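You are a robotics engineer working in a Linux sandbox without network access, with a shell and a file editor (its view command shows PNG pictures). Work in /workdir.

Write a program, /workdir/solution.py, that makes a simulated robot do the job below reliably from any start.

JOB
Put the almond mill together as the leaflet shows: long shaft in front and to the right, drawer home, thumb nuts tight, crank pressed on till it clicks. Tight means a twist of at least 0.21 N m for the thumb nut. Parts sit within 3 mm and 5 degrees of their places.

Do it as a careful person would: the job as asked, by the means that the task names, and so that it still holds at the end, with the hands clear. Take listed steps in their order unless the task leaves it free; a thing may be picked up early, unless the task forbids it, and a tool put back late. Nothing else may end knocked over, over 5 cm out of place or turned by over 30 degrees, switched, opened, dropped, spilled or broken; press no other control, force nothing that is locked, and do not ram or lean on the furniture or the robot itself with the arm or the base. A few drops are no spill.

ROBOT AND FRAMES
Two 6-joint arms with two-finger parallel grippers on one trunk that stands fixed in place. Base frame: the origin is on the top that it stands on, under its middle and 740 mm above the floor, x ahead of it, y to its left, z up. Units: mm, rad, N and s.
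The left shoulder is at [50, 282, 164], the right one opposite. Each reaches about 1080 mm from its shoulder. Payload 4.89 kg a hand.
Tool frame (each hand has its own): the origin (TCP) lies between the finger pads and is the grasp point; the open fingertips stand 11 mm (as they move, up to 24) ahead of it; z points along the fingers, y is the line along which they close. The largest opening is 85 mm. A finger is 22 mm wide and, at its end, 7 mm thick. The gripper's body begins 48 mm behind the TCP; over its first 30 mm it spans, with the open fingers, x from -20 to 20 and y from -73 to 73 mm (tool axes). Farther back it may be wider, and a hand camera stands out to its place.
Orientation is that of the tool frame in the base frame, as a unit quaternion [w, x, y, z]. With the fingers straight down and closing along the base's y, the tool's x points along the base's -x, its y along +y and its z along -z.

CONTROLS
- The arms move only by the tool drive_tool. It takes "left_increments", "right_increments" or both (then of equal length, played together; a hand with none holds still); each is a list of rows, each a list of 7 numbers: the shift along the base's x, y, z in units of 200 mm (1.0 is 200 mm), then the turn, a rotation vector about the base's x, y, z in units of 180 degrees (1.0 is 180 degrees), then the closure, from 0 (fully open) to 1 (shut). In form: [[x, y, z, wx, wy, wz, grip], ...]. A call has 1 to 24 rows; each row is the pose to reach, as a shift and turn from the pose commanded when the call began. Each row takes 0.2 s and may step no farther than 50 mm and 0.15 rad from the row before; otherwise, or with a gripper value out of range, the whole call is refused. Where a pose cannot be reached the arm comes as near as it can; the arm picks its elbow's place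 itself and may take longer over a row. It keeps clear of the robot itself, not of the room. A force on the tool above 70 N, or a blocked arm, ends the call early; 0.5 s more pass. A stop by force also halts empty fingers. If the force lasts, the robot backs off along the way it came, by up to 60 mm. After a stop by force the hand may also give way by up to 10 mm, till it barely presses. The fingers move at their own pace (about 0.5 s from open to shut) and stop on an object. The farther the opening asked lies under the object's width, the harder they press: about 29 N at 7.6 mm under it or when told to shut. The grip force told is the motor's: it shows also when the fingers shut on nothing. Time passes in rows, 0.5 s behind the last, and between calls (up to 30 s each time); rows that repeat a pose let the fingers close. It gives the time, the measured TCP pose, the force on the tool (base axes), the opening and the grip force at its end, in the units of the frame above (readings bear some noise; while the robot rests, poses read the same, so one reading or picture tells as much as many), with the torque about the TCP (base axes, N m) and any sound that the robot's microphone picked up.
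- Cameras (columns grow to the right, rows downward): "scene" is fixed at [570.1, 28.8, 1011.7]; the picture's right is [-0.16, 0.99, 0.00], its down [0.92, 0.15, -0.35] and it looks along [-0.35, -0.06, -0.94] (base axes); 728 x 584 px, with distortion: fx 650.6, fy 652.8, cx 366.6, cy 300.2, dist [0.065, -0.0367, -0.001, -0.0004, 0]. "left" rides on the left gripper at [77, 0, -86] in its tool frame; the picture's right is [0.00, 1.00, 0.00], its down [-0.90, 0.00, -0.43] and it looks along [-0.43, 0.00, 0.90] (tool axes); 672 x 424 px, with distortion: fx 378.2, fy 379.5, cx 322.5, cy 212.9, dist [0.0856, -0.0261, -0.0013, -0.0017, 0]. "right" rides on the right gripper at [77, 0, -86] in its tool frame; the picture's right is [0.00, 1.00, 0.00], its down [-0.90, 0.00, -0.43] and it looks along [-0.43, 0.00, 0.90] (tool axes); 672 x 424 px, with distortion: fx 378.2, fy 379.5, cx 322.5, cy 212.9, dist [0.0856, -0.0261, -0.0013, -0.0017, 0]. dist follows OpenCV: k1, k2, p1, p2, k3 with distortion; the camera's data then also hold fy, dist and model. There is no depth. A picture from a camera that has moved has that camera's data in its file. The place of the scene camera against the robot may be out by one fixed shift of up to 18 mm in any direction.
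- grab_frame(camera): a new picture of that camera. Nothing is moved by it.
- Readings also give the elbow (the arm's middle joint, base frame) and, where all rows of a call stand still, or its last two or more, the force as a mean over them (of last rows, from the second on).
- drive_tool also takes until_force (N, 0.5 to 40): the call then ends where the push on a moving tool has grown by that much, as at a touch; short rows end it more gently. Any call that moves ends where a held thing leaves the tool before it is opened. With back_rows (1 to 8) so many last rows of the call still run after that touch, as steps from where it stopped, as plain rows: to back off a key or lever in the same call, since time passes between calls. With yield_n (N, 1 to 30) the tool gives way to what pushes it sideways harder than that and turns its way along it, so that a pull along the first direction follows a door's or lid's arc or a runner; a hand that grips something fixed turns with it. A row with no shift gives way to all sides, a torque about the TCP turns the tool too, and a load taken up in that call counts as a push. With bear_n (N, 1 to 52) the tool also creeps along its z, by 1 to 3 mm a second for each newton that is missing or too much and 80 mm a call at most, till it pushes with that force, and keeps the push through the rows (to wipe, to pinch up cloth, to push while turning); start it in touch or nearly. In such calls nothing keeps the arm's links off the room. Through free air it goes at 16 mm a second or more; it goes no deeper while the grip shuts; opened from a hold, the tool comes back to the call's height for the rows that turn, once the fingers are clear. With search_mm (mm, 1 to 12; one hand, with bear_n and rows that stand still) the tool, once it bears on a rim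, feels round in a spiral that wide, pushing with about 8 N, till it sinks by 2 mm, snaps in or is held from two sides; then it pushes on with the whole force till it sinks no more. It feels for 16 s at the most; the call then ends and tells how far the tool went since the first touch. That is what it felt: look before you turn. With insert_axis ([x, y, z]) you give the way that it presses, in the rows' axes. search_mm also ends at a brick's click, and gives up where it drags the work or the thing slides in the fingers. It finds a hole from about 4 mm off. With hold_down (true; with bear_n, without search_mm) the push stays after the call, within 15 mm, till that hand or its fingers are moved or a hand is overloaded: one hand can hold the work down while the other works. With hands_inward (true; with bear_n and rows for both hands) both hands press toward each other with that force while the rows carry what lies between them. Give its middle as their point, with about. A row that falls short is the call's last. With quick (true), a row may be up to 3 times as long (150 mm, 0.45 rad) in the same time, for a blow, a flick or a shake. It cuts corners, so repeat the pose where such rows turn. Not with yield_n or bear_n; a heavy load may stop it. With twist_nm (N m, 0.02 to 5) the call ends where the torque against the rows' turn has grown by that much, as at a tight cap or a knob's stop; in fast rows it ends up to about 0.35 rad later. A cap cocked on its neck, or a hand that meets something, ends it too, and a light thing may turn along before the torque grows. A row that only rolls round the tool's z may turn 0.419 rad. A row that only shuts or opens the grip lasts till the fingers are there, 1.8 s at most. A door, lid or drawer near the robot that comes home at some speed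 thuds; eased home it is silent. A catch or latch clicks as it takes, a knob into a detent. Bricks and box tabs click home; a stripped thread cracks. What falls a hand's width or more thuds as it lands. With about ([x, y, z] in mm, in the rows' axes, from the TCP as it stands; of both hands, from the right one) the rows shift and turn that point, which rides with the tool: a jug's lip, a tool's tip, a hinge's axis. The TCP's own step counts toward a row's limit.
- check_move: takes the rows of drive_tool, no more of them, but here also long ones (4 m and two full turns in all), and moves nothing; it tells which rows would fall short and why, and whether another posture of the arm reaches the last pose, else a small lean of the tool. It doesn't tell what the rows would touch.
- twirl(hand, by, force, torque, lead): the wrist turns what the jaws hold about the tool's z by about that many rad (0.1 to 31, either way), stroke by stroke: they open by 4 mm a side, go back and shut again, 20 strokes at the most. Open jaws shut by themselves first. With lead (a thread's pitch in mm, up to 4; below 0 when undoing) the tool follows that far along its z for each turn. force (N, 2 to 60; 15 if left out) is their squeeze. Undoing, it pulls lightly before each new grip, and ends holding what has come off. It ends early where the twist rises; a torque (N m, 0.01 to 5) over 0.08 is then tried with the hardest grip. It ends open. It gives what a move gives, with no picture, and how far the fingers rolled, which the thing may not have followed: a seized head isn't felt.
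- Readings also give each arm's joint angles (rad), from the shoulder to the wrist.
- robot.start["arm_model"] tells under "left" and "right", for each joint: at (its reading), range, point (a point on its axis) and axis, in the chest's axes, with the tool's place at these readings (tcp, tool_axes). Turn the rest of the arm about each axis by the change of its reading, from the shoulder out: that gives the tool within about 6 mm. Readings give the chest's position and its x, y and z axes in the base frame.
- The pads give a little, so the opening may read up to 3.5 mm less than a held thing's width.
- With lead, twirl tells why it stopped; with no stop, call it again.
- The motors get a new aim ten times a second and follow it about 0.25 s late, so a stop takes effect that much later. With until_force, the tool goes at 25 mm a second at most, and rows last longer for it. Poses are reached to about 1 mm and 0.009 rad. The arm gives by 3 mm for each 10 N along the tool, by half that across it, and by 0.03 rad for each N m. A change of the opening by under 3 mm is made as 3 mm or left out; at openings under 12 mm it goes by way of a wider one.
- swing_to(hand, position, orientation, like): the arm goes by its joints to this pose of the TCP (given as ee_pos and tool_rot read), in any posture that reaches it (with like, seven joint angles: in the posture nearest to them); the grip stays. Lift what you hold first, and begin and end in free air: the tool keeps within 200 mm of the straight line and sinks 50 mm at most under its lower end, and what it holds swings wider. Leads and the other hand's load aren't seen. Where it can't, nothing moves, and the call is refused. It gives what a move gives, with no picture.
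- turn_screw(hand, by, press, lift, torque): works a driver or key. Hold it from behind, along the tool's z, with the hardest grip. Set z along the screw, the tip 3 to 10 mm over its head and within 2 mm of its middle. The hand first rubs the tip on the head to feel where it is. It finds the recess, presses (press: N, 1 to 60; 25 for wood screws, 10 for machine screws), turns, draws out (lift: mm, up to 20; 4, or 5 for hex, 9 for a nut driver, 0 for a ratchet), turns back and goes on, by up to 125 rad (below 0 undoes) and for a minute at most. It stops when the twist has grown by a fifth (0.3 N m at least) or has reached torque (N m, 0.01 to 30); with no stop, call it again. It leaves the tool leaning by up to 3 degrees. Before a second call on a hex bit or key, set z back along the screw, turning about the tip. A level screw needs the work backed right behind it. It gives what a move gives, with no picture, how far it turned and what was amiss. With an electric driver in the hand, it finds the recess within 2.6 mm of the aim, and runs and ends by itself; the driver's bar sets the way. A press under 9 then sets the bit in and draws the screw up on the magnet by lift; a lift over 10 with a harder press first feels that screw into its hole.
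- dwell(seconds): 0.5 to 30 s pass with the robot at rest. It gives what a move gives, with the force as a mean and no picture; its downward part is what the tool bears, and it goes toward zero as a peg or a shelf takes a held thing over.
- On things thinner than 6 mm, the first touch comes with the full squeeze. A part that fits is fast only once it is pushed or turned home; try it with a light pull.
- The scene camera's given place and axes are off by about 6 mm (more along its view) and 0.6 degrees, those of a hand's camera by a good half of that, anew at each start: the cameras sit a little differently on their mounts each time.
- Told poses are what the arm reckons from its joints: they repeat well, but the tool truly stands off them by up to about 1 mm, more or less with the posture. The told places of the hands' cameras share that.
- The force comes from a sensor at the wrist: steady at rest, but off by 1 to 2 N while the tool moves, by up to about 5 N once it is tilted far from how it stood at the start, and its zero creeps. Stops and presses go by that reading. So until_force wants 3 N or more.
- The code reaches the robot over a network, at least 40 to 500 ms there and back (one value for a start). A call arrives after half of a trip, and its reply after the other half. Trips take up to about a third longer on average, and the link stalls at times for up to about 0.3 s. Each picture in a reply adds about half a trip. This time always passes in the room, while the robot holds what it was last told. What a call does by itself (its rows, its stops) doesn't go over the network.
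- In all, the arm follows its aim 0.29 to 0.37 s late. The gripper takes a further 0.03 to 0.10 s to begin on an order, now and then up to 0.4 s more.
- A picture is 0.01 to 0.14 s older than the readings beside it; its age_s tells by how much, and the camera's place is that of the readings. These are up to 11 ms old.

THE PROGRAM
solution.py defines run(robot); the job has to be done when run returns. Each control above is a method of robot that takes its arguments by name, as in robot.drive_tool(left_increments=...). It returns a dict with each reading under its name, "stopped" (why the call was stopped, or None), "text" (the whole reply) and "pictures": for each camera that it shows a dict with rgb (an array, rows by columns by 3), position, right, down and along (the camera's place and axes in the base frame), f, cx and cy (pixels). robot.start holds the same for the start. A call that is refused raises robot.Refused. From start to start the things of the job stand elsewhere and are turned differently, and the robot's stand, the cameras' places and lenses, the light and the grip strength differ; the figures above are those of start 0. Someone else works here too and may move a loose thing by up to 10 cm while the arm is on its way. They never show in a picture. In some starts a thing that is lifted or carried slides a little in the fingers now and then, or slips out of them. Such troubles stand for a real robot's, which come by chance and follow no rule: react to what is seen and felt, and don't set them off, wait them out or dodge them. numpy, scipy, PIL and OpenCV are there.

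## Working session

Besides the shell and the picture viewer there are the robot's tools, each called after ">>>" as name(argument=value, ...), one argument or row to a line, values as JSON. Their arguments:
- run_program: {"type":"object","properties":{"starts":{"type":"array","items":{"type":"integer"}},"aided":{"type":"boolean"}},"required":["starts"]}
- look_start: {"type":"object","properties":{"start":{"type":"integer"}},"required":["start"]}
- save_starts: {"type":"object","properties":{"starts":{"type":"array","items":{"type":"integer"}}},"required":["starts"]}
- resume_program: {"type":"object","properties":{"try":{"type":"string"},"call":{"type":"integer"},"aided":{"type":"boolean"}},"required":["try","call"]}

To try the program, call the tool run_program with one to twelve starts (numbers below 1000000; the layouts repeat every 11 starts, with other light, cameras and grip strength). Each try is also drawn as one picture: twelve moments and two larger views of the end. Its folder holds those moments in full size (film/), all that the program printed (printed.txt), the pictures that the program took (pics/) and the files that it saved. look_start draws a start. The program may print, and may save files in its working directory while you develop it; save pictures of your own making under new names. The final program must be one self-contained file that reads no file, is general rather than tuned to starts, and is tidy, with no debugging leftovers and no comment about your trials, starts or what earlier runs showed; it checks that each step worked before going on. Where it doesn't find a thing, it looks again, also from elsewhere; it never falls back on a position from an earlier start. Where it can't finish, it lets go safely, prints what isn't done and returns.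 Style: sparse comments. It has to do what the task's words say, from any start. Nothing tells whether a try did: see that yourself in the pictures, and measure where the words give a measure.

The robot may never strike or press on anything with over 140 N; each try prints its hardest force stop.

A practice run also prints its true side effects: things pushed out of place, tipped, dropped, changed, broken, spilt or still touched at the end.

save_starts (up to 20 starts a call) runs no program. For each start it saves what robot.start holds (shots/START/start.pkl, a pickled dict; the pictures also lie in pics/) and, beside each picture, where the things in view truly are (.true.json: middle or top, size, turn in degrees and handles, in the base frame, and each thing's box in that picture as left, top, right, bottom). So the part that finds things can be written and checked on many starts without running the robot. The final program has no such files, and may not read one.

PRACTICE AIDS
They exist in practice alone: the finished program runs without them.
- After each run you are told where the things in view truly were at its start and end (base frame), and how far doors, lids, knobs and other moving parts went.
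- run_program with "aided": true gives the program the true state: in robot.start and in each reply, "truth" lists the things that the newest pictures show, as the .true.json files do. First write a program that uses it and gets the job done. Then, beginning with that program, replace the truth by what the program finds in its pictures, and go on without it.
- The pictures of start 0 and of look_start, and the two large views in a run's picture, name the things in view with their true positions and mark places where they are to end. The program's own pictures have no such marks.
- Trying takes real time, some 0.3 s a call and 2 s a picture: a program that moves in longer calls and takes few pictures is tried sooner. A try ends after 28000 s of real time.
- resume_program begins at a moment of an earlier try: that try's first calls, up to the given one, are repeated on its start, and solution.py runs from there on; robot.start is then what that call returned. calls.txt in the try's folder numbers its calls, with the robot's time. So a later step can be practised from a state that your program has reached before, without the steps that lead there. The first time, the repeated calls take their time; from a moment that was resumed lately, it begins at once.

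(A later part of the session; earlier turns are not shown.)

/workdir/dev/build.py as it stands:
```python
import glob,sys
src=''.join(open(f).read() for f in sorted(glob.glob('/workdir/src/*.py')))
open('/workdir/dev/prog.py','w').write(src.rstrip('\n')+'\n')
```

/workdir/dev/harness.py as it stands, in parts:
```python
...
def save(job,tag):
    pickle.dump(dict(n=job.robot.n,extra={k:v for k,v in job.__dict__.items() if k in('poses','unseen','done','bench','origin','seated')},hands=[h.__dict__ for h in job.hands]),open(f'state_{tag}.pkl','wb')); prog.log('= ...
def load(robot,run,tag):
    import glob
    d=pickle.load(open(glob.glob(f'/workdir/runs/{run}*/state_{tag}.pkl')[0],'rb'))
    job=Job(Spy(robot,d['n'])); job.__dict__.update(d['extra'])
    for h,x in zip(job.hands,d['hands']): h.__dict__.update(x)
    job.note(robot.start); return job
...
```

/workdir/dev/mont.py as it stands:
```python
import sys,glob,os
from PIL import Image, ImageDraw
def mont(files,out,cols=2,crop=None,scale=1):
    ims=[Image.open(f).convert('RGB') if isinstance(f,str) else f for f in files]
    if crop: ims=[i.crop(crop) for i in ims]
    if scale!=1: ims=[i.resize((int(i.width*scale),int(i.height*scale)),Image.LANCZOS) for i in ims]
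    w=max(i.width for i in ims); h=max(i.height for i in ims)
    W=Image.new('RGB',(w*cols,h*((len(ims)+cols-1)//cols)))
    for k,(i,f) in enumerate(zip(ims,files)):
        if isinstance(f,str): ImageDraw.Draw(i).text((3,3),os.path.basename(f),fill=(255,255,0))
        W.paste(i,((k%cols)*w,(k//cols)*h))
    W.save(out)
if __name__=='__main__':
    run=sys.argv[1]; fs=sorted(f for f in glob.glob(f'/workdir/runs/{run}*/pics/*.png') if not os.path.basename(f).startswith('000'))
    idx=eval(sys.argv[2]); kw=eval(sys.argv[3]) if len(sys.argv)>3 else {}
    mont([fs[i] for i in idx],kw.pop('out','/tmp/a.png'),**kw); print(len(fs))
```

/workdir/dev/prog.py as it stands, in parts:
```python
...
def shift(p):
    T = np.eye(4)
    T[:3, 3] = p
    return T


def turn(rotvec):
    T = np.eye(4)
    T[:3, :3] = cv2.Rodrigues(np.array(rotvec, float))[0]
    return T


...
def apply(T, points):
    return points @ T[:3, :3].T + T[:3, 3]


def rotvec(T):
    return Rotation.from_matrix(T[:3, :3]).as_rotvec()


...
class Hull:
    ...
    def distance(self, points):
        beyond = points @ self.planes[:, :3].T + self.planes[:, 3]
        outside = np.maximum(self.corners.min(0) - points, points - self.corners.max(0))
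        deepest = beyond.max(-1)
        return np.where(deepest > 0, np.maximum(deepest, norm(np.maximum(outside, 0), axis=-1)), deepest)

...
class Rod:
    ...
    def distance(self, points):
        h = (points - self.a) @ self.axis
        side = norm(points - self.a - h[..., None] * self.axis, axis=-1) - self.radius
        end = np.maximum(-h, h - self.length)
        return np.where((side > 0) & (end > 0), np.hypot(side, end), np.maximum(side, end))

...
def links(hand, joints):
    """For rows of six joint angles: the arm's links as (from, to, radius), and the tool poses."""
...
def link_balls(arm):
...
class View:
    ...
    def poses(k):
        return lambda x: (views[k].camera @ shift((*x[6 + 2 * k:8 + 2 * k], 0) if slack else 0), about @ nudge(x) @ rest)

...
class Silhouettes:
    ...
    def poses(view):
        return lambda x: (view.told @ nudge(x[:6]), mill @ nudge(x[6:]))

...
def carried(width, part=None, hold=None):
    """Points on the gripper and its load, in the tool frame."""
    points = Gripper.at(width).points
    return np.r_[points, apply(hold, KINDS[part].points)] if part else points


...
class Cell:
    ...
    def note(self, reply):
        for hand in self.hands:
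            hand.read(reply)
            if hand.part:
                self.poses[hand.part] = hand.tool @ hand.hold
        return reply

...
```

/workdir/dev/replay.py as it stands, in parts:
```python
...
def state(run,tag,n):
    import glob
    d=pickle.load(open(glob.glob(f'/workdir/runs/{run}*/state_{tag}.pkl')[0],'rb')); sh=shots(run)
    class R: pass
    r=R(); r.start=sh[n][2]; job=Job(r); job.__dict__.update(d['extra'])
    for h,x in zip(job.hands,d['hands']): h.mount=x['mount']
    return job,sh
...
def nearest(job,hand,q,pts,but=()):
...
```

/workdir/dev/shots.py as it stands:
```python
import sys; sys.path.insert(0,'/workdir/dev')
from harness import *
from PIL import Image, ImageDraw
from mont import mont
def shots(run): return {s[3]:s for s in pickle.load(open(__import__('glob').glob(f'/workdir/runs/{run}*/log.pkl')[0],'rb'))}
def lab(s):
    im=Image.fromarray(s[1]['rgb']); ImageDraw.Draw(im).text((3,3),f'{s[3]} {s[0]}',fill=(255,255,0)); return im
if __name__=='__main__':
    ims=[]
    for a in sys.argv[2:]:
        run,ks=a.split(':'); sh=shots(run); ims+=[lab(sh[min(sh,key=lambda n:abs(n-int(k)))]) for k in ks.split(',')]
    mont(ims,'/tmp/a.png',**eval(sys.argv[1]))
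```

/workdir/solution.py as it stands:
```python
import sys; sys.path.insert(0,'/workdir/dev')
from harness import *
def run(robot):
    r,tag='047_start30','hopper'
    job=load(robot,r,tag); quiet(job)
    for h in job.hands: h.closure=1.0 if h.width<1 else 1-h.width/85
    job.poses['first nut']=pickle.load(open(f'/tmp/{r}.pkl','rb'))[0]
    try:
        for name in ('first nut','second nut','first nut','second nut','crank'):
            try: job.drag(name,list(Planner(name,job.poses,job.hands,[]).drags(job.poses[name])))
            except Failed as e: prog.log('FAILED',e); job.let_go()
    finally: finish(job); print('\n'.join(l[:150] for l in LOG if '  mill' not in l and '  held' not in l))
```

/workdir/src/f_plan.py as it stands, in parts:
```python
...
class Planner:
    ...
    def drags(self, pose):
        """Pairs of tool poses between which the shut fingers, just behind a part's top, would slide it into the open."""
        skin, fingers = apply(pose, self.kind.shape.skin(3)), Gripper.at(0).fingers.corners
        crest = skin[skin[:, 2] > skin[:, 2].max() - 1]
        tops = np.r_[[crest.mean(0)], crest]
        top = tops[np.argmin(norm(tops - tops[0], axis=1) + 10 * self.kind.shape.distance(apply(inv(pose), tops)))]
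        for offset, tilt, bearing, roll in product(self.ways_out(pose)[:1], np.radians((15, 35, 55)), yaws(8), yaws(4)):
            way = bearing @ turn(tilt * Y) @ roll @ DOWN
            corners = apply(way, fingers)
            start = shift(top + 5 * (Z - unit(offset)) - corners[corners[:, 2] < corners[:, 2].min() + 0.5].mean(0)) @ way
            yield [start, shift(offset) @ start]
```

```bash
cd /workdir && cp dev/solution_safe.py solution.py; sed -i 's/start = shift(top + 5 \* (Z - unit(offset)) - corners/start = shift(top + 5 * Z - 4 * unit(offset) - corners/' src/f_plan.py; python3 dev/build.py; grep -v '  mill\|  held\|stroke\|  pull\|  press\|  base' runs/047_start32/log.txt | cut -c1-130 | sed -n '8,200p' | grep 'plan\|state\|PRINT\|spot\|route\|step clear\|stopped' | grep -v 'torque grew'; head -c 600 runs/047_start32/calls.txt; ls runs/047_start32/film
```

```text
  31 == state survey call 31 t 78.3
  31 plan drawer left [ 330. -310.  330.] room 5.0 lean 0 0
  60 == state drawer call 60 t 143.3
  60 plan long roller right [330. 310. 330.] room 5.0 lean 20 0
  73 PRINT Trying again: the long roller slipped out of the hand.
  79 spot long roller [ 239.08 -145.52   26.47] 3 (array([ 146.1 , -118.45,   20.96]), 167, -0.7) 0.74
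  86 spot long roller [ 123.65 -122.96   21.15] 3 (array([ 147.06, -118.29,   22.  ]), 0, -0.0) 0.86
  88 plan long roller right [330. 310. 330.] room 5.0 lean 0 0
 111 == state long_roller call 111 t 257.2
 111 plan short roller right [330. 310. 330.] room 5.0 lean 0 0
 134 == state short_roller call 134 t 309.1
 134 plan hopper left [ 330. -310.  330.] room 5.0 lean 0 0
 145 PRINT Trying again: the hopper slipped out of the hand.
 152 spot hopper [265.26  78.02 139.15] 3 (array([345.12, 231.97,  27.9 ]), 0, -0.0) 0.87
 158 spot hopper [345.12 231.97  27.9 ] 3 (array([345.11, 230.96,  27.9 ]), 0, 0.0) 0.89
 158 plan hopper left [ 330. -310.  330.] room 5.0 lean 0 0
 180 == state hopper call 180 t 406.4
 180 plan first nut right [330. 310. 330.] room 5.0 lean 15 15
 192 PRINT Trying again: the first nut slipped out of the hand.
 198 spot first nut [ 83.12 -42.66  18.27] 3 (array([ 84.01, -57.47,   8.3 ]), 0, -0.0) 0.79
 198 plan first nut right [330. 310. 330.] room 5.0 lean 15 15
 316 == state first_nut call 316 t 649.0
 316 plan second nut right [330. 310. 330.] room 5.0 lean 0 0
 320 PRINT Trying again: the second nut is not where it was.
 326 spot second nut [ 116.95 -120.13    8.3 ] 3 (array([  81.72, -142.6 ,    8.3 ]), 0, 0.0) 0.73
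 326 plan second nut right [330. 310. 330.] room 5.0 lean 0 0
 443 == state second_nut call 443 t 871.5
 443 plan crank right [330. 310. 330.] room 3.1 lean 40 70
 454 PRINT Trying again: the crank slipped out of the hand.
 460 spot crank [ 106.46 -185.7    19.39] 3 (array([  92.54, -170.19,    9.  ]), 0, -0.0) 0.88
 460 plan crank right [330. 310. 330.] room 4.6 lean 30 15
 486 == state crank call 486 t 956.3
 486 plan lid left [ 330. -310.  330.] room 5.0 lean 30 30
 509 == state lid call 509 t 1005.8
 510 PRINT The almond mill is together.
1 3.0 s drive_tool
2 6.5 s drive_tool
3 6.5 s grab_frame
4 6.7 s grab_frame
5 8.5 s drive_tool
6 10.2 s drive_tool
7 10.3 s grab_frame
8 10.4 s grab_frame
9 12.9 s grab_frame
10 15.2 s drive_tool
11 17.8 s drive_tool
12 17.9 s grab_frame
13 22.5 s drive_tool
14 22.6 s grab_frame
15 28.2 s drive_tool
16 31.3 s drive_tool
17 31.4 s grab_frame
18 37.2 s drive_tool
19 42.1 s drive_tool
20 42.2 s grab_frame
21 47.6 s drive_tool
22 47.7 s grab_frame
23 53.4 s drive_tool
24 56.6 s drive_tool
25 56.7 s grab_frame
26 66.3 s drive_tool
27 66.3 s grab_frame
28 72.4 s drive_tool
29 74.3 s drive_tool
30 7800_0s.png
01_48s.png
02_78s.png
03_125s.png
04_164s.png
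05_243s.png
06_309s.png
07_442s.png
08_546s.png
09_760s.png
10_887s.png
11_1012s.png
```

```bash
cd /workdir && python3 - <<'EOF'
import sys; sys.path.insert(0,'dev')
from PIL import Image
import glob, numpy as np
fs=sorted(glob.glob('runs/047_start32/film/*.png')); ims=[Image.open(f).convert('RGB') for f in fs]; print(ims[0].size)
from mont import mont
mont([ims[k] for k in (0,2,5,6,7,8,9,11)],'/tmp/a.png',cols=4,scale=0.5)
EOF
cat > /tmp/lf.py <<'EOF'
import sys; sys.path.insert(0,'/workdir/dev')
from replay import *
prog.log=lambda *a: None
job,sh=state('047_start32','survey',3); print(job.poses['leaflet'][:3,3],np.degrees(rotvec(job.poses['leaflet'])))
for n,s in sh.items():
    job.note(s[2])
    for h in job.hands:
        r=[x for x in nearest(job,h,h.joints,carried(h.width),but=[k for k in job.poses if k!='leaflet']) if x[2]=='leaflet']
        if r and r[0][0]<30: print(n,h.side,r[0],h.tool[:3,3].round())
EOF
OMP_NUM_THREADS=1 timeout 500 python3 /tmp/lf.py
```

```text
(640, 400)
[542.95  53.22   0.  ] [ -0.  -0. -90.]
```

View /tmp/a.png

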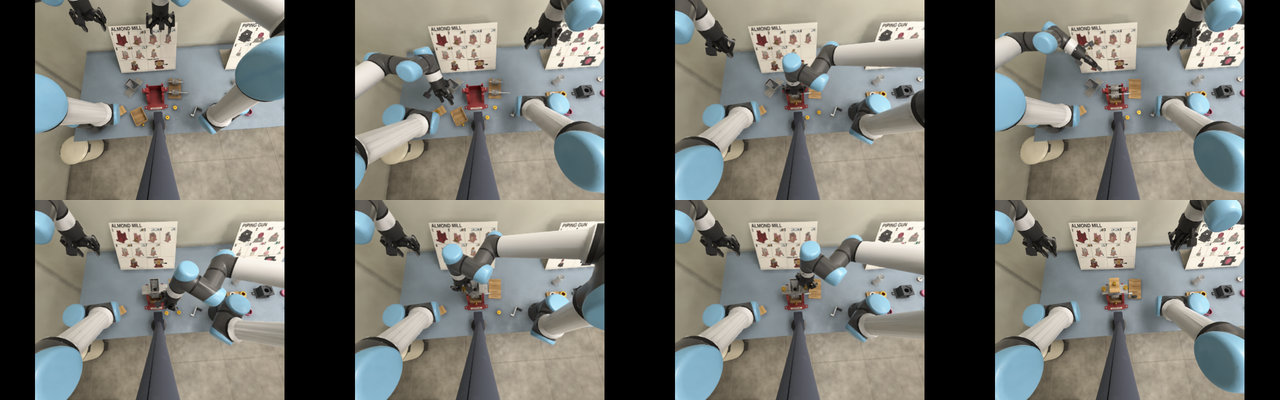

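```bash
cd /workdir && cat > /tmp/lf2.py <<'EOF'
import sys; sys.path.insert(0,'/workdir/dev')
from harness import *
import glob,json
TR={}
for s in range(20):
    for f in glob.glob(f'/workdir/shots/{s}/pics/*.true.json'):
        for t in json.load(open(f))['things']:
            if t['name']=='leaflet': TR[s%11]=(t['centre'],t['yaw'],t['size'])
print(TR[10])
for f in sorted(glob.glob('/workdir/runs/04[467]*/state_survey.pkl')):
    s=int(f.split('start')[1].split('/')[0]); P=pickle.load(open(f,'rb'))['extra']['poses']
    if 'leaflet' in P and s%11 in TR: print(s,s%11,(P['leaflet'][:3,3]-TR[s%11][0])[:2].round(),round(np.degrees(rotvec(P['leaflet'])[2])-TR[s%11][1]),end=' | ')
    else: print(s,s%11,'leaflet' in P,end=' | ')
EOF
OMP_NUM_THREADS=1 timeout 500 python3 /tmp/lf2.py; ls runs/047_start32/pics | head -5;  ls runs/047_start32/pics | wc -l; ls runs/047_start32/pics | grep scene
```

```text
([527.0, 53.0, 133.0], -89.0, [420.0, 193.0, 265.0])
45 1 [0. 6.] 1 | 46 2 [-1. -1.] 2 | 47 3 True | 48 4 [ 6. -2.] -2 | 49 5 [3. 6.] -2 | 50 6 [8. 3.] 2 | 51 7 [-5. -7.] -5 | 52 8 [11. 15.] 1 | 53 9 [ 4. -9.] -3 | 54 10 [12. 17.] -1 | 55 0 True | 56 1 [10.  5.] 1 | 57 2 [ 1. -2.] 2 | 58 3 True | 59 4 [2. 4.] -2 | 60 5 [3. 4.] -2 | 61 6 [ 6. -4.] 2 | 62 7 [2. 1.] -5 | 63 8 [5. 0.] 1 | 64 9 [2. 8.] -3 | 65 10 [-8. 23.] -1 | 66 0 True | 23 1 [ 2. 10.] 1 | 25 3 True | 28 6 [-1. -4.] 2 | 30 8 [-5. -3.] 1 | 32 10 [16.  0.] -1 | 33 0 True | 000_left.json
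000_left.png
000_right.json
000_right.png
000_scene.json
206
000_scene.json
000_scene.png
010_scene.json
010_scene.png
```

```bash
cd /workdir && cat > /tmp/lf.py <<'EOF'
import sys; sys.path.insert(0,'/workdir/dev')
from replay import *
prog.log=lambda *a: None
job,sh=state('047_start32','survey',3); T=shift((527,53,0))@turn(np.radians(-89)*Z); S=KINDS['leaflet'].shape; out=[]
for n,s in sh.items():
    job.note(s[2])
    for h in job.hands:
        arm,tool=links(h.side,h.joints); b,r=link_balls(arm[3:]); P=apply(tool[0],carried(h.width))
        d=min((S.distance(apply(inv(T),b[0]))-r).min(),S.distance(apply(inv(T),P)).min()); out.append((round(float(d)),n,h.side,h.tool[:3,3].round()))
for o in sorted(out,key=lambda o:o[0])[:6]: print(o)
# when did it move: foot of the card in the pictures
EOF
OMP_NUM_THREADS=1 timeout 500 python3 /tmp/lf.py; python3 - <<'EOF'
from PIL import Image
import glob, numpy as np
fs=sorted(glob.glob('/workdir/runs/047_start32/film/*.png')); ims=[Image.open(f).convert('RGB').crop((200,20,380,170)).resize((360,300),Image.LANCZOS) for f in fs]
W=Image.new('RGB',(360*4,300*3))
for k,i in enumerate(ims): W.paste(i,(360*(k%4),300*(k//4)))
W.save('/tmp/a.png')
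EOF
```

```text
(63, 165, 'left', array([344., 231.,  61.]))
(87, 161, 'left', array([345., 231., 122.]))
(106, 141, 'left', array([299., 169.,  61.]))
(116, 69, 'right', array([ 236., -132.,   58.]))
(118, 118, 'right', array([ 308., -140.,   60.]))
(118, 134, 'left', array([328.,  99., 200.]))
```

View /tmp/a.png

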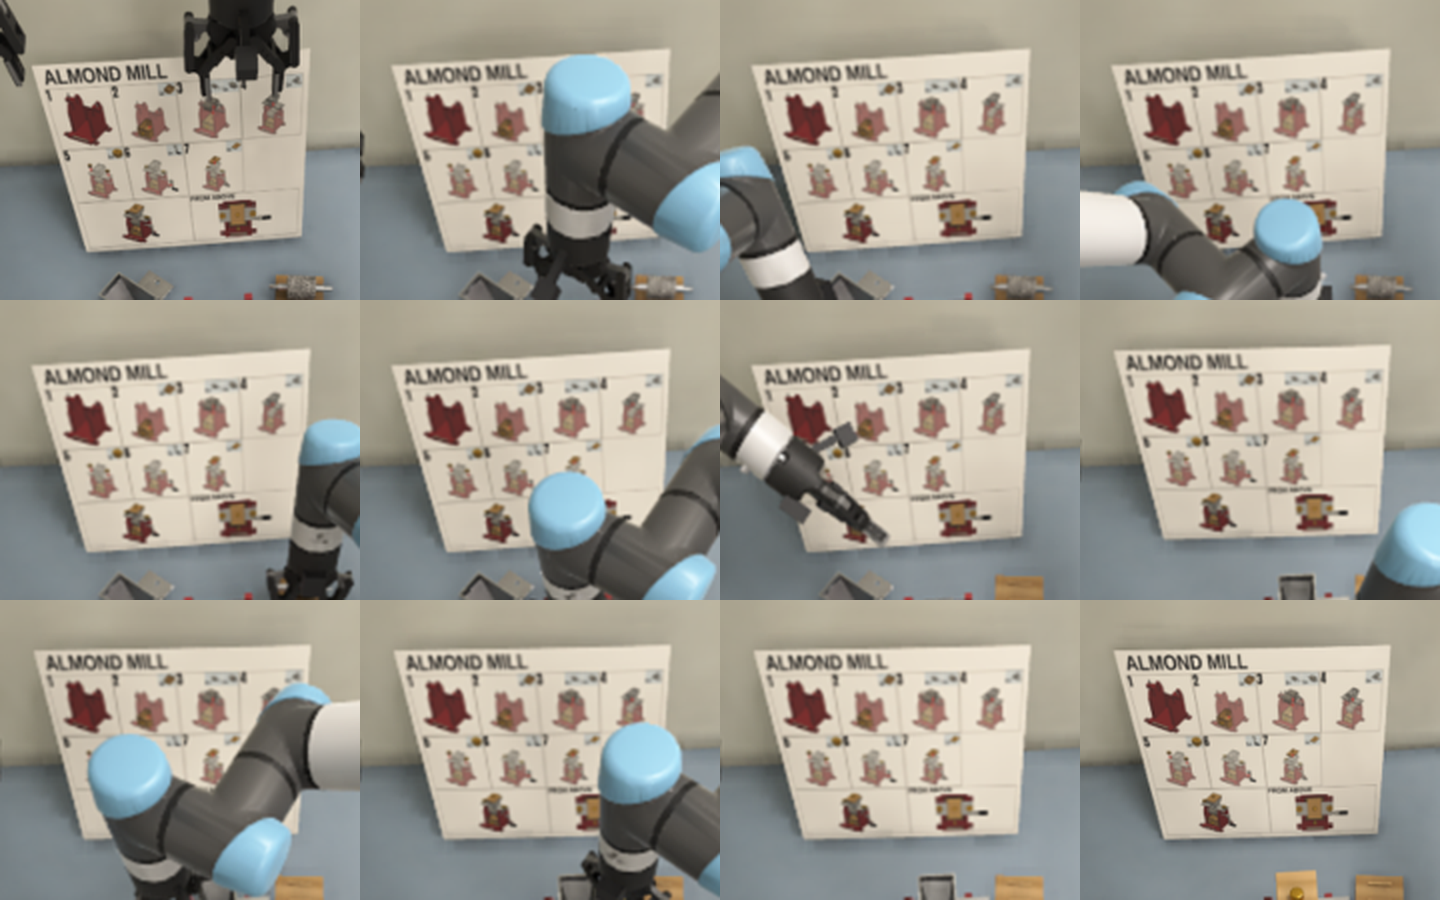

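```bash
cd /workdir && ls && wc -l src/*.py && grep -n "leaflet" src/*.py
```

```text
dev
pics
runs
shots
solution.py
src
start0
  255 src/a_geometry.py
  110 src/b_parts.py
  137 src/c_arm.py
  366 src/d_vision.py
  252 src/e_motion.py
  292 src/f_plan.py
  151 src/g_look.py
  382 src/h_job.py
 1945 total
src/b_parts.py:80:def leaflet_kind():
src/b_parts.py:103:    'leaflet': leaflet_kind(),
src/d_vision.py:334:def search_leaflet(mill, views):
src/d_vision.py:335:    """The leaflet stands behind the mill and faces the same way."""
src/d_vision.py:337:    found = colour_search(KINDS['leaflet'].rests[0], views, [(KINDS['mill'].shape, mill)], area, 20)
src/g_look.py:80:        leaflet = search_leaflet(mill, views + [self.view()])
src/g_look.py:81:        if leaflet is None:
src/g_look.py:84:            self.poses['leaflet'], self.unseen = leaflet, []
```

```bash
cd /workdir && cat src/a_geometry.py src/b_parts.py
```

```text
"""Puts the almond mill together: drawer, rollers, hopper, thumb nuts, crank, lid.

Parts are found by fitting their shapes to the pictures. Poses are 4x4 matrices in mm.
A part's own axes are those of the mill it ends up in: x to the right, y to the back, z up.
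"""
from itertools import chain, combinations, islice, product

import cv2
import numpy as np
from scipy.ndimage import gaussian_filter, maximum_filter
from scipy.spatial import ConvexHull, cKDTree
from scipy.spatial.transform import Rotation

X, Y, Z = np.eye(3)
PI = np.pi
norm = np.linalg.norm


def log(*words):
    print(*words)


class Failed(Exception):
    """A step could not be done."""


# ---------------------------------------------------------------- geometry

def unit(v):
    return v / np.maximum(norm(v, axis=-1, keepdims=True), 1e-12)


def shift(p):
    T = np.eye(4)
    T[:3, 3] = p
    return T


def turn(rotvec):
    T = np.eye(4)
    T[:3, :3] = cv2.Rodrigues(np.array(rotvec, float))[0]
    return T


def yaws(count):
    return [turn(2 * PI * k / count * Z) for k in range(count)]


def frame(p, x, y, z):
    T = shift(p)
    T[:3, :3] = Rotation.from_matrix(np.c_[x, y, z]).as_matrix()
    return T


def nudge(v):
    return shift(v[:3]) @ turn(v[3:6])


def inv(T):
    out = np.eye(4)
    out[:3, :3] = T[:3, :3].T
    out[:3, 3] = -T[:3, :3].T @ T[:3, 3]
    return out


def apply(T, points):
    return points @ T[:3, :3].T + T[:3, 3]


def rotvec(T):
    return Rotation.from_matrix(T[:3, :3]).as_rotvec()


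def gap(A, B):
    """Distance and angle between two poses."""
    return norm(A[:3, 3] - B[:3, 3]), norm(rotvec(inv(A) @ B))


def blend(A, B, share):
    return shift(share * (B[:3, 3] - A[:3, 3])) @ A @ turn(share * rotvec(inv(A) @ B))


def aim(eye, target, up):
    """A camera's pose."""
    along = unit(np.subtract(target, eye))
    right = unit(np.cross(along, up))
    return frame(eye, right, np.cross(along, right), along)


def across(t):
    a = unit(np.cross(t, np.eye(3)[np.argmin(np.abs(t), axis=-1)]))
    return a, np.cross(t, a)


def ring(axis, count):
    u, v = across(np.array(axis, float))
    a = np.arange(count)[:, None] * 2 * PI / count
    return np.cos(a) * u + np.sin(a) * v, np.cos(a) * v - np.sin(a) * u


class Hull:
    """A convex solid."""

    def __init__(self, stuff, corners):
        self.stuff, self.corners = stuff, np.array(corners, float)
        planes = ConvexHull(self.corners).equations
        self.planes = planes[np.unique(planes.round(5) + 0.0, axis=0, return_index=True)[1]]

    def distance(self, points):
        beyond = points @ self.planes[:, :3].T + self.planes[:, 3]
        outside = np.maximum(self.corners.min(0) - points, points - self.corners.max(0))
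        deepest = beyond.max(-1)
        return np.where(deepest > 0, np.maximum(deepest, norm(np.maximum(outside, 0), axis=-1)), deepest)

    def edges(self, step):
        on = np.abs(self.corners @ self.planes[:, :3].T + self.planes[:, 3]) < 1e-4
        for i, j in combinations(range(len(self.corners)), 2):
            d = self.corners[j] - self.corners[i]
            n = int(norm(d) / step + 0.4)
            if n and (on[i] & on[j]).sum() > 1:
                yield self.corners[i] + np.outer((np.arange(n) + 0.5) / n, d), np.tile(unit(d), (n, 1))


class Rod:
    """A cylinder from a to b; rims names the ends whose edges are sharp."""

    def __init__(self, stuff, a, b, radius, rims=(0, 1)):
        self.stuff, self.radius, self.rims = stuff, radius, rims
        self.a, self.b = np.array(a, float), np.array(b, float)
        self.axis, self.length = unit(self.b - self.a), norm(self.b - self.a)
        out = ring(self.axis, 24)[0]
        ends = [[*self.axis, -self.axis @ self.b], [*-self.axis, self.axis @ self.a]]
        self.planes = np.r_[np.c_[out, -out @ self.a - 0.992 * radius], ends]
        self.corners = np.r_[self.a + radius * out[::2], self.b + radius * out[::2]]

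    def distance(self, points):
        h = (points - self.a) @ self.axis
        side = norm(points - self.a - h[..., None] * self.axis, axis=-1) - self.radius
        end = np.maximum(-h, h - self.length)
        return np.where((side > 0) & (end > 0), np.hypot(side, end), np.maximum(side, end))

    def edges(self, step):
        out, along = ring(self.axis, max(12, int(2 * PI * self.radius / step)))
        for k in self.rims:
            yield (self.a, self.b)[k] + self.radius * out, along

    def flanks(self, eye, step):
        w = eye - self.a
        w = w - (w @ self.axis) * self.axis
        c, w = min(self.radius / max(norm(w), 1e-6), 1), unit(w)
        n = max(2, int(1.5 * self.length / step))
        spine = self.a + np.outer((np.arange(n) + 1) / (n + 1), self.b - self.a)
        for k in (-1, 1):
            out = c * w + k * np.sqrt(1 - c * c) * np.cross(self.axis, w)
            yield spine + self.radius * out, np.tile(self.axis, (n, 1))


def box(stuff, xs, ys, zs):
    return Hull(stuff, list(product(xs, ys, zs)))


def slab(stuff, xs, profile):
    return Hull(stuff, [(x, y, z) for x in xs for y, z in profile])


def joined(pairs):
    return [np.concatenate(column) for column in zip(*pairs)]


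class Shape:
    """A union of solids, with the edges that show in a picture."""

    def __init__(self, solids, holes=(), step=4.0):
        self.solids, self.holes, self.step = solids, holes, step
        self.corners = np.concatenate([s.corners for s in solids])
        self.low, self.high = self.corners.min(0), self.corners.max(0)
        self.middle, self.radius = (self.low + self.high) / 2, norm(self.high - self.low) / 2
        self.centres = np.array([s.corners.mean(0) for s in solids])
        self.radii = np.array([norm(s.corners - c, axis=1).max() for s, c in zip(solids, self.centres)])
        self.sharp = None

    def distance(self, points):
        return np.min([s.distance(points) for s in self.solids], axis=0)

    def skin(self, step):
        """Points spread over the corners and edges."""
        return np.concatenate([self.corners] + [p for s in self.solids for p, _ in s.edges(step)])

    def outline(self, eye):
        if self.sharp is None:
            points, along = joined(e for s in self.solids for e in s.edges(self.step))
            u, v = across(along)
            a = (np.arange(24)[:, None, None] + 0.37) * PI / 12
            solid = (self.distance(points + 0.4 * (np.cos(a) * u + np.sin(a) * v)) < 0).sum(0)
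            keep = (np.abs(solid - 12) > 1) & (solid < 22)
            self.sharp = [(points[keep], along[keep])]
            for centre, axis, radius in self.holes:
                out, along = ring(axis, 14)
                self.sharp.append((centre + radius * out, along))
        flanks = [f for s in self.solids if isinstance(s, Rod) for f in s.flanks(eye, self.step)]
        return joined(self.sharp + flanks)

    def hides(self, eye, points, slack=0.25):
        """Which of the points a solid hides from the eye; a positive slack shrinks the solids."""
        hidden = np.zeros(len(points), bool)
        if not len(points):
            return hidden
        sight = unit(points.mean(0) - eye)
        cone = np.arccos(np.clip((unit(points - eye) @ sight).min(), -1, 1))
        away = self.centres - eye
        size = np.arcsin(np.minimum((self.radii + 3) / norm(away, axis=1), 1))
        for k in np.flatnonzero((np.arccos(np.clip(unit(away) @ sight, -1, 1)) < cone + size) | (size > 1.5)):
            planes = self.solids[k].planes
            ahead = (points - eye) @ planes[:, :3].T
            t = -(planes[:, :3] @ eye + planes[:, 3] + slack) / np.where(ahead == 0, 1e-9, ahead)
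            hidden |= np.maximum(np.where(ahead < 0, t, 0).max(1), 0) < np.minimum(np.where(ahead >= 0, t, 1).min(1), 1)
        return hidden

    def lowest(self, pose):
        return apply(pose, self.corners)[:, 2].min()

    def plan(self, pose, count):
        """Points seen from above: on each kind of stuff, and on the table just around the shape."""
        corners = apply(pose, self.corners)[:, :2]
        xy = np.random.default_rng(0).uniform(corners.min(0) - 12, corners.max(0) + 12, (4000, 2))
        tops = []
        for s in self.solids:
            planes = s.planes @ inv(pose)
            room = -(xy @ planes[:, :2].T + planes[:, 3]) / np.where(np.abs(planes[:, 2]) < 1e-6, 1e-6, planes[:, 2])
            rising = planes[:, 2] > -1e-6
            top = room[:, rising].min(1)
            tops.append(np.where(top > room[:, ~rising].max(1), top, -np.inf))
        top, stuff = np.max(tops, 0), np.array([s.stuff for s in self.solids])[np.argmax(tops, 0)]
        on = np.isfinite(top)
        away = cKDTree(xy[on]).query(xy)[0]
        faces = {s.stuff: np.c_[xy, top - 2][on & (stuff == s.stuff)][:count] for s in self.solids}
        return faces, np.c_[xy, 0 * away][(away > 7) & (away < 14)][:count]


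def nearness(points, things, limit):
    """How far points are from the nearest of these posed shapes, up to a limit."""
    room = np.zeros(points.shape[:-1]) + limit
    for shape, pose in things:
        local = apply(inv(pose), points)
        near = np.maximum(shape.low - local, local - shape.high).max(-1) < room
        if near.any():
            room[near] = np.minimum(room[near], shape.distance(local[near]))
    return room


def above(points, things):
    """How far points are from the table or a thing."""
    return nearness(points, things, points[..., 2])


# ---------------------------------------------------------------- the things

FLOOR, WALL_TOP, SLOT_Y, SHAFT_Z, STUD_X, STUD_TOP = 8.0, 124.7, 23.0, 98.1, 68.0, 146.0
PLATE, HOPPER_HEIGHT, NUT_HEIGHT, SHAFT_END = 3.0, 56.0, 16.6, 103.6
KNOB = Shape([Rod('brass', (0, -52, 24), (0, -60, 24), 4.3, ()), Rod('brass', (0, -60, 24), (0, -72, 24), 8.3, ())])
LONG_END = Shape([Rod('steel', 64 * X, SHAFT_END * X, 3.8, (1,))], step=3)


def mill_shape():
    solids = [box('red', (-60, 60), (-96.8, 59.8), (0, FLOOR)), box('red', (-43.1, 43.1), (52.2, 56), (FLOOR, 68.8))]
    for s in (-1, 1):
        wall = (s * 43.1, s * 54.9)
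        middle = [(k * y, z) for k in (-1, 1) for y, z in ((17.9, 94.1), (17.9, 123.2), (16.4, WALL_TOP))]
        solids += [box('red', wall, (-55.7, 55.7), (FLOOR, 94.1)), slab('red', wall, middle),
                   box('red', (s * 54.9, s * 80.9), (-11.9, 11.9), (114, WALL_TOP)),
                   Rod('steel', (s * STUD_X, 0, WALL_TOP), (s * STUD_X, 0, STUD_TOP), 3.05, (0,))]
        for k, tab in ((-1, -80.2), (1, 42.6)):
            horn = ((28, 94.1), (55.7, 94.1), (40.1, WALL_TOP), (29.5, WALL_TOP), (28, 123.2))
            solids += [slab('red', wall, [(k * y, z) for y, z in horn]),
                       box('red', (s * 60, s * 82.1), (tab - 11.8, tab + 11.8), (0, 3.7)),
                       Rod('steel', (s * 72.1, tab, 3.7), (s * 72.1, tab, 7.1), 4.9, (1,))]
    return Shape(solids, step=5)


def drawer_shape():
    solids = [box('wood', (-37.2, 37.2), (-48.4, 48.4), (0, 4.5)), *KNOB.solids]
    for s in (-1, 1):
        solids += [box('wood', (-40.8, 40.8), (s * 48.4, s * 51.8), (0, 41.4)),
                   box('wood', (s * 37.2, s * 40.8), (-48.4, 48.4), (0, 41.4))]
    return Shape(solids)


def roller_shape(end):
    return Shape([Rod('stone', -24.9 * X, 24.9 * X, 22),
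                  Rod('steel', -41.7 * X, -24.9 * X, 7, (0,)), Rod('steel', 24.9 * X, 41.7 * X, 7, (1,)),
                  Rod('steel', -57.8 * X, -41.7 * X, 3.8, (0,)), Rod('steel', 41.7 * X, end * X, 3.8, (1,))], step=3)


def hopper_shape():
    funnel = [(i * x, j * y, z) for i in (-1, 1) for j in (-1, 1) for x, y, z in ((16.5, 16.5, PLATE), (28.1, 45.1, 41.8))]
    solids = [box('steel', (-81.1, 81.1), (-30.1, 30.1), (0, PLATE)), Hull('steel', funnel)]
    for s in (-1, 1):
        solids += [box('steel', (s * 25, s * 28.1), (-45.1, 45.1), (41.8, 55.8)),
                   box('steel', (-25, 25), (s * 42, s * 45.1), (41.8, 55.8))]
    return Shape(solids, [((s * STUD_X, 0, PLATE), Z, 3.8) for s in (-1, 1)])


def nut_shape():
    return Shape([Rod('brass', 6.3 * Z, NUT_HEIGHT * Z, 13.6), Rod('brass', 0 * Z, 6.3 * Z, 6.8, (0,))],
                 [(height * Z, Z, 3.05) for height in (0, NUT_HEIGHT)], step=3)


def crank_shape():
    """Origin at the socket's mouth, the arm along y."""
    return Shape([Rod('steel', 0 * X, 21.2 * X, 9), box('steel', (15.6, 20.6), (0, 66.6), (-6.5, 6.5)),
                  Rod('black', (26, 60.3, 0), (59, 60.3, 0), 8.3, (1,))], [(0 * X, X, 4.6)], step=3)


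def lid_shape():
    return Shape([box('wood', (-30.2, 30.2), (-47.2, 47.2), (6, 11.6)), box('wood', (-24, 24), (-41, 41), (0, 6)),
                  Rod('brass', 11.6 * Z, 18 * Z, 5.2, ()), Rod('brass', 18 * Z, 34 * Z, 9.2, ())])


class Rest:
    """A way in which a shape lies on the table, tipped about its x; it looks the same after a turn by period."""

    def __init__(self, shape, period=2 * PI, tip=0.0, clear=0.0):
        self.pose, self.period = shift((clear - shape.lowest(turn(tip * X))) * Z) @ turn(tip * X), period
        self.faces, self.around = shape.plan(self.pose, 48)


class Kind:
    """A sort of thing: its shape, and its rests with the usual one first."""

    def __init__(self, shape, *rests):
        self.shape, self.points = shape, shape.skin(15)
        self.rests = [Rest(shape, *rest) for rest in rests or [()]]


def leaflet_kind():
    """Only its foot stands out: higher up the wall behind has the same colour."""
    kind = Kind(Shape([slab('paper', (-210, 210), ((-96, 0), (96, 0), (52, 265)))], step=12))
    row = np.linspace(-198, 198, 17)
    inside = [(x, -88) for x in row] + list(product((-198, 198), range(-88, -50, 8)))
    outside = [(x, -108) for x in row] + list(product((-226, 226), range(-96, -58, 8)))
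    kind.rests[0].faces = {'paper': np.array([(x, y, 1.8 * (y + 96)) for x, y in inside])}
    kind.rests[0].around = np.array([(x, y, 0.0) for x, y in outside])
    return kind


NUT = Kind(nut_shape(), (0,), (0, PI), (2 * PI, 0.73), (2 * PI, PI / 2))
KINDS = {
    'mill': Kind(mill_shape()),
    'drawer': Kind(drawer_shape()),
    'long roller': Kind(roller_shape(SHAFT_END)),
    'short roller': Kind(roller_shape(57.8), (PI, 0, 8), (PI,)),
    'roller rest': Kind(Shape([box('wood', (-45, 45), (-80, 80), (0, 7.5))], step=5), (PI,)),
    'hopper': Kind(hopper_shape(), (PI,)),
    'lid': Kind(lid_shape(), (PI,)),
    'crank': Kind(crank_shape(), (), (2 * PI, PI)),
    'first nut': NUT,
    'second nut': NUT,
    'leaflet': leaflet_kind(),
}
POST = [(Shape([Rod('robot', 0 * Z, 52 * Z, 51), Rod('robot', 52 * Z, 86 * Z, 45),
                box('robot', (-120, 71), (-29, 29), (86, 104))]), np.eye(4)),
        (Shape([Rod('robot', (-2, 0, 100), (-155, 0, 780), 18)]), np.eye(4)),
        (Shape([box('robot', (-190, -60), (-50, 50), (780, 920))]), np.eye(4))]
```

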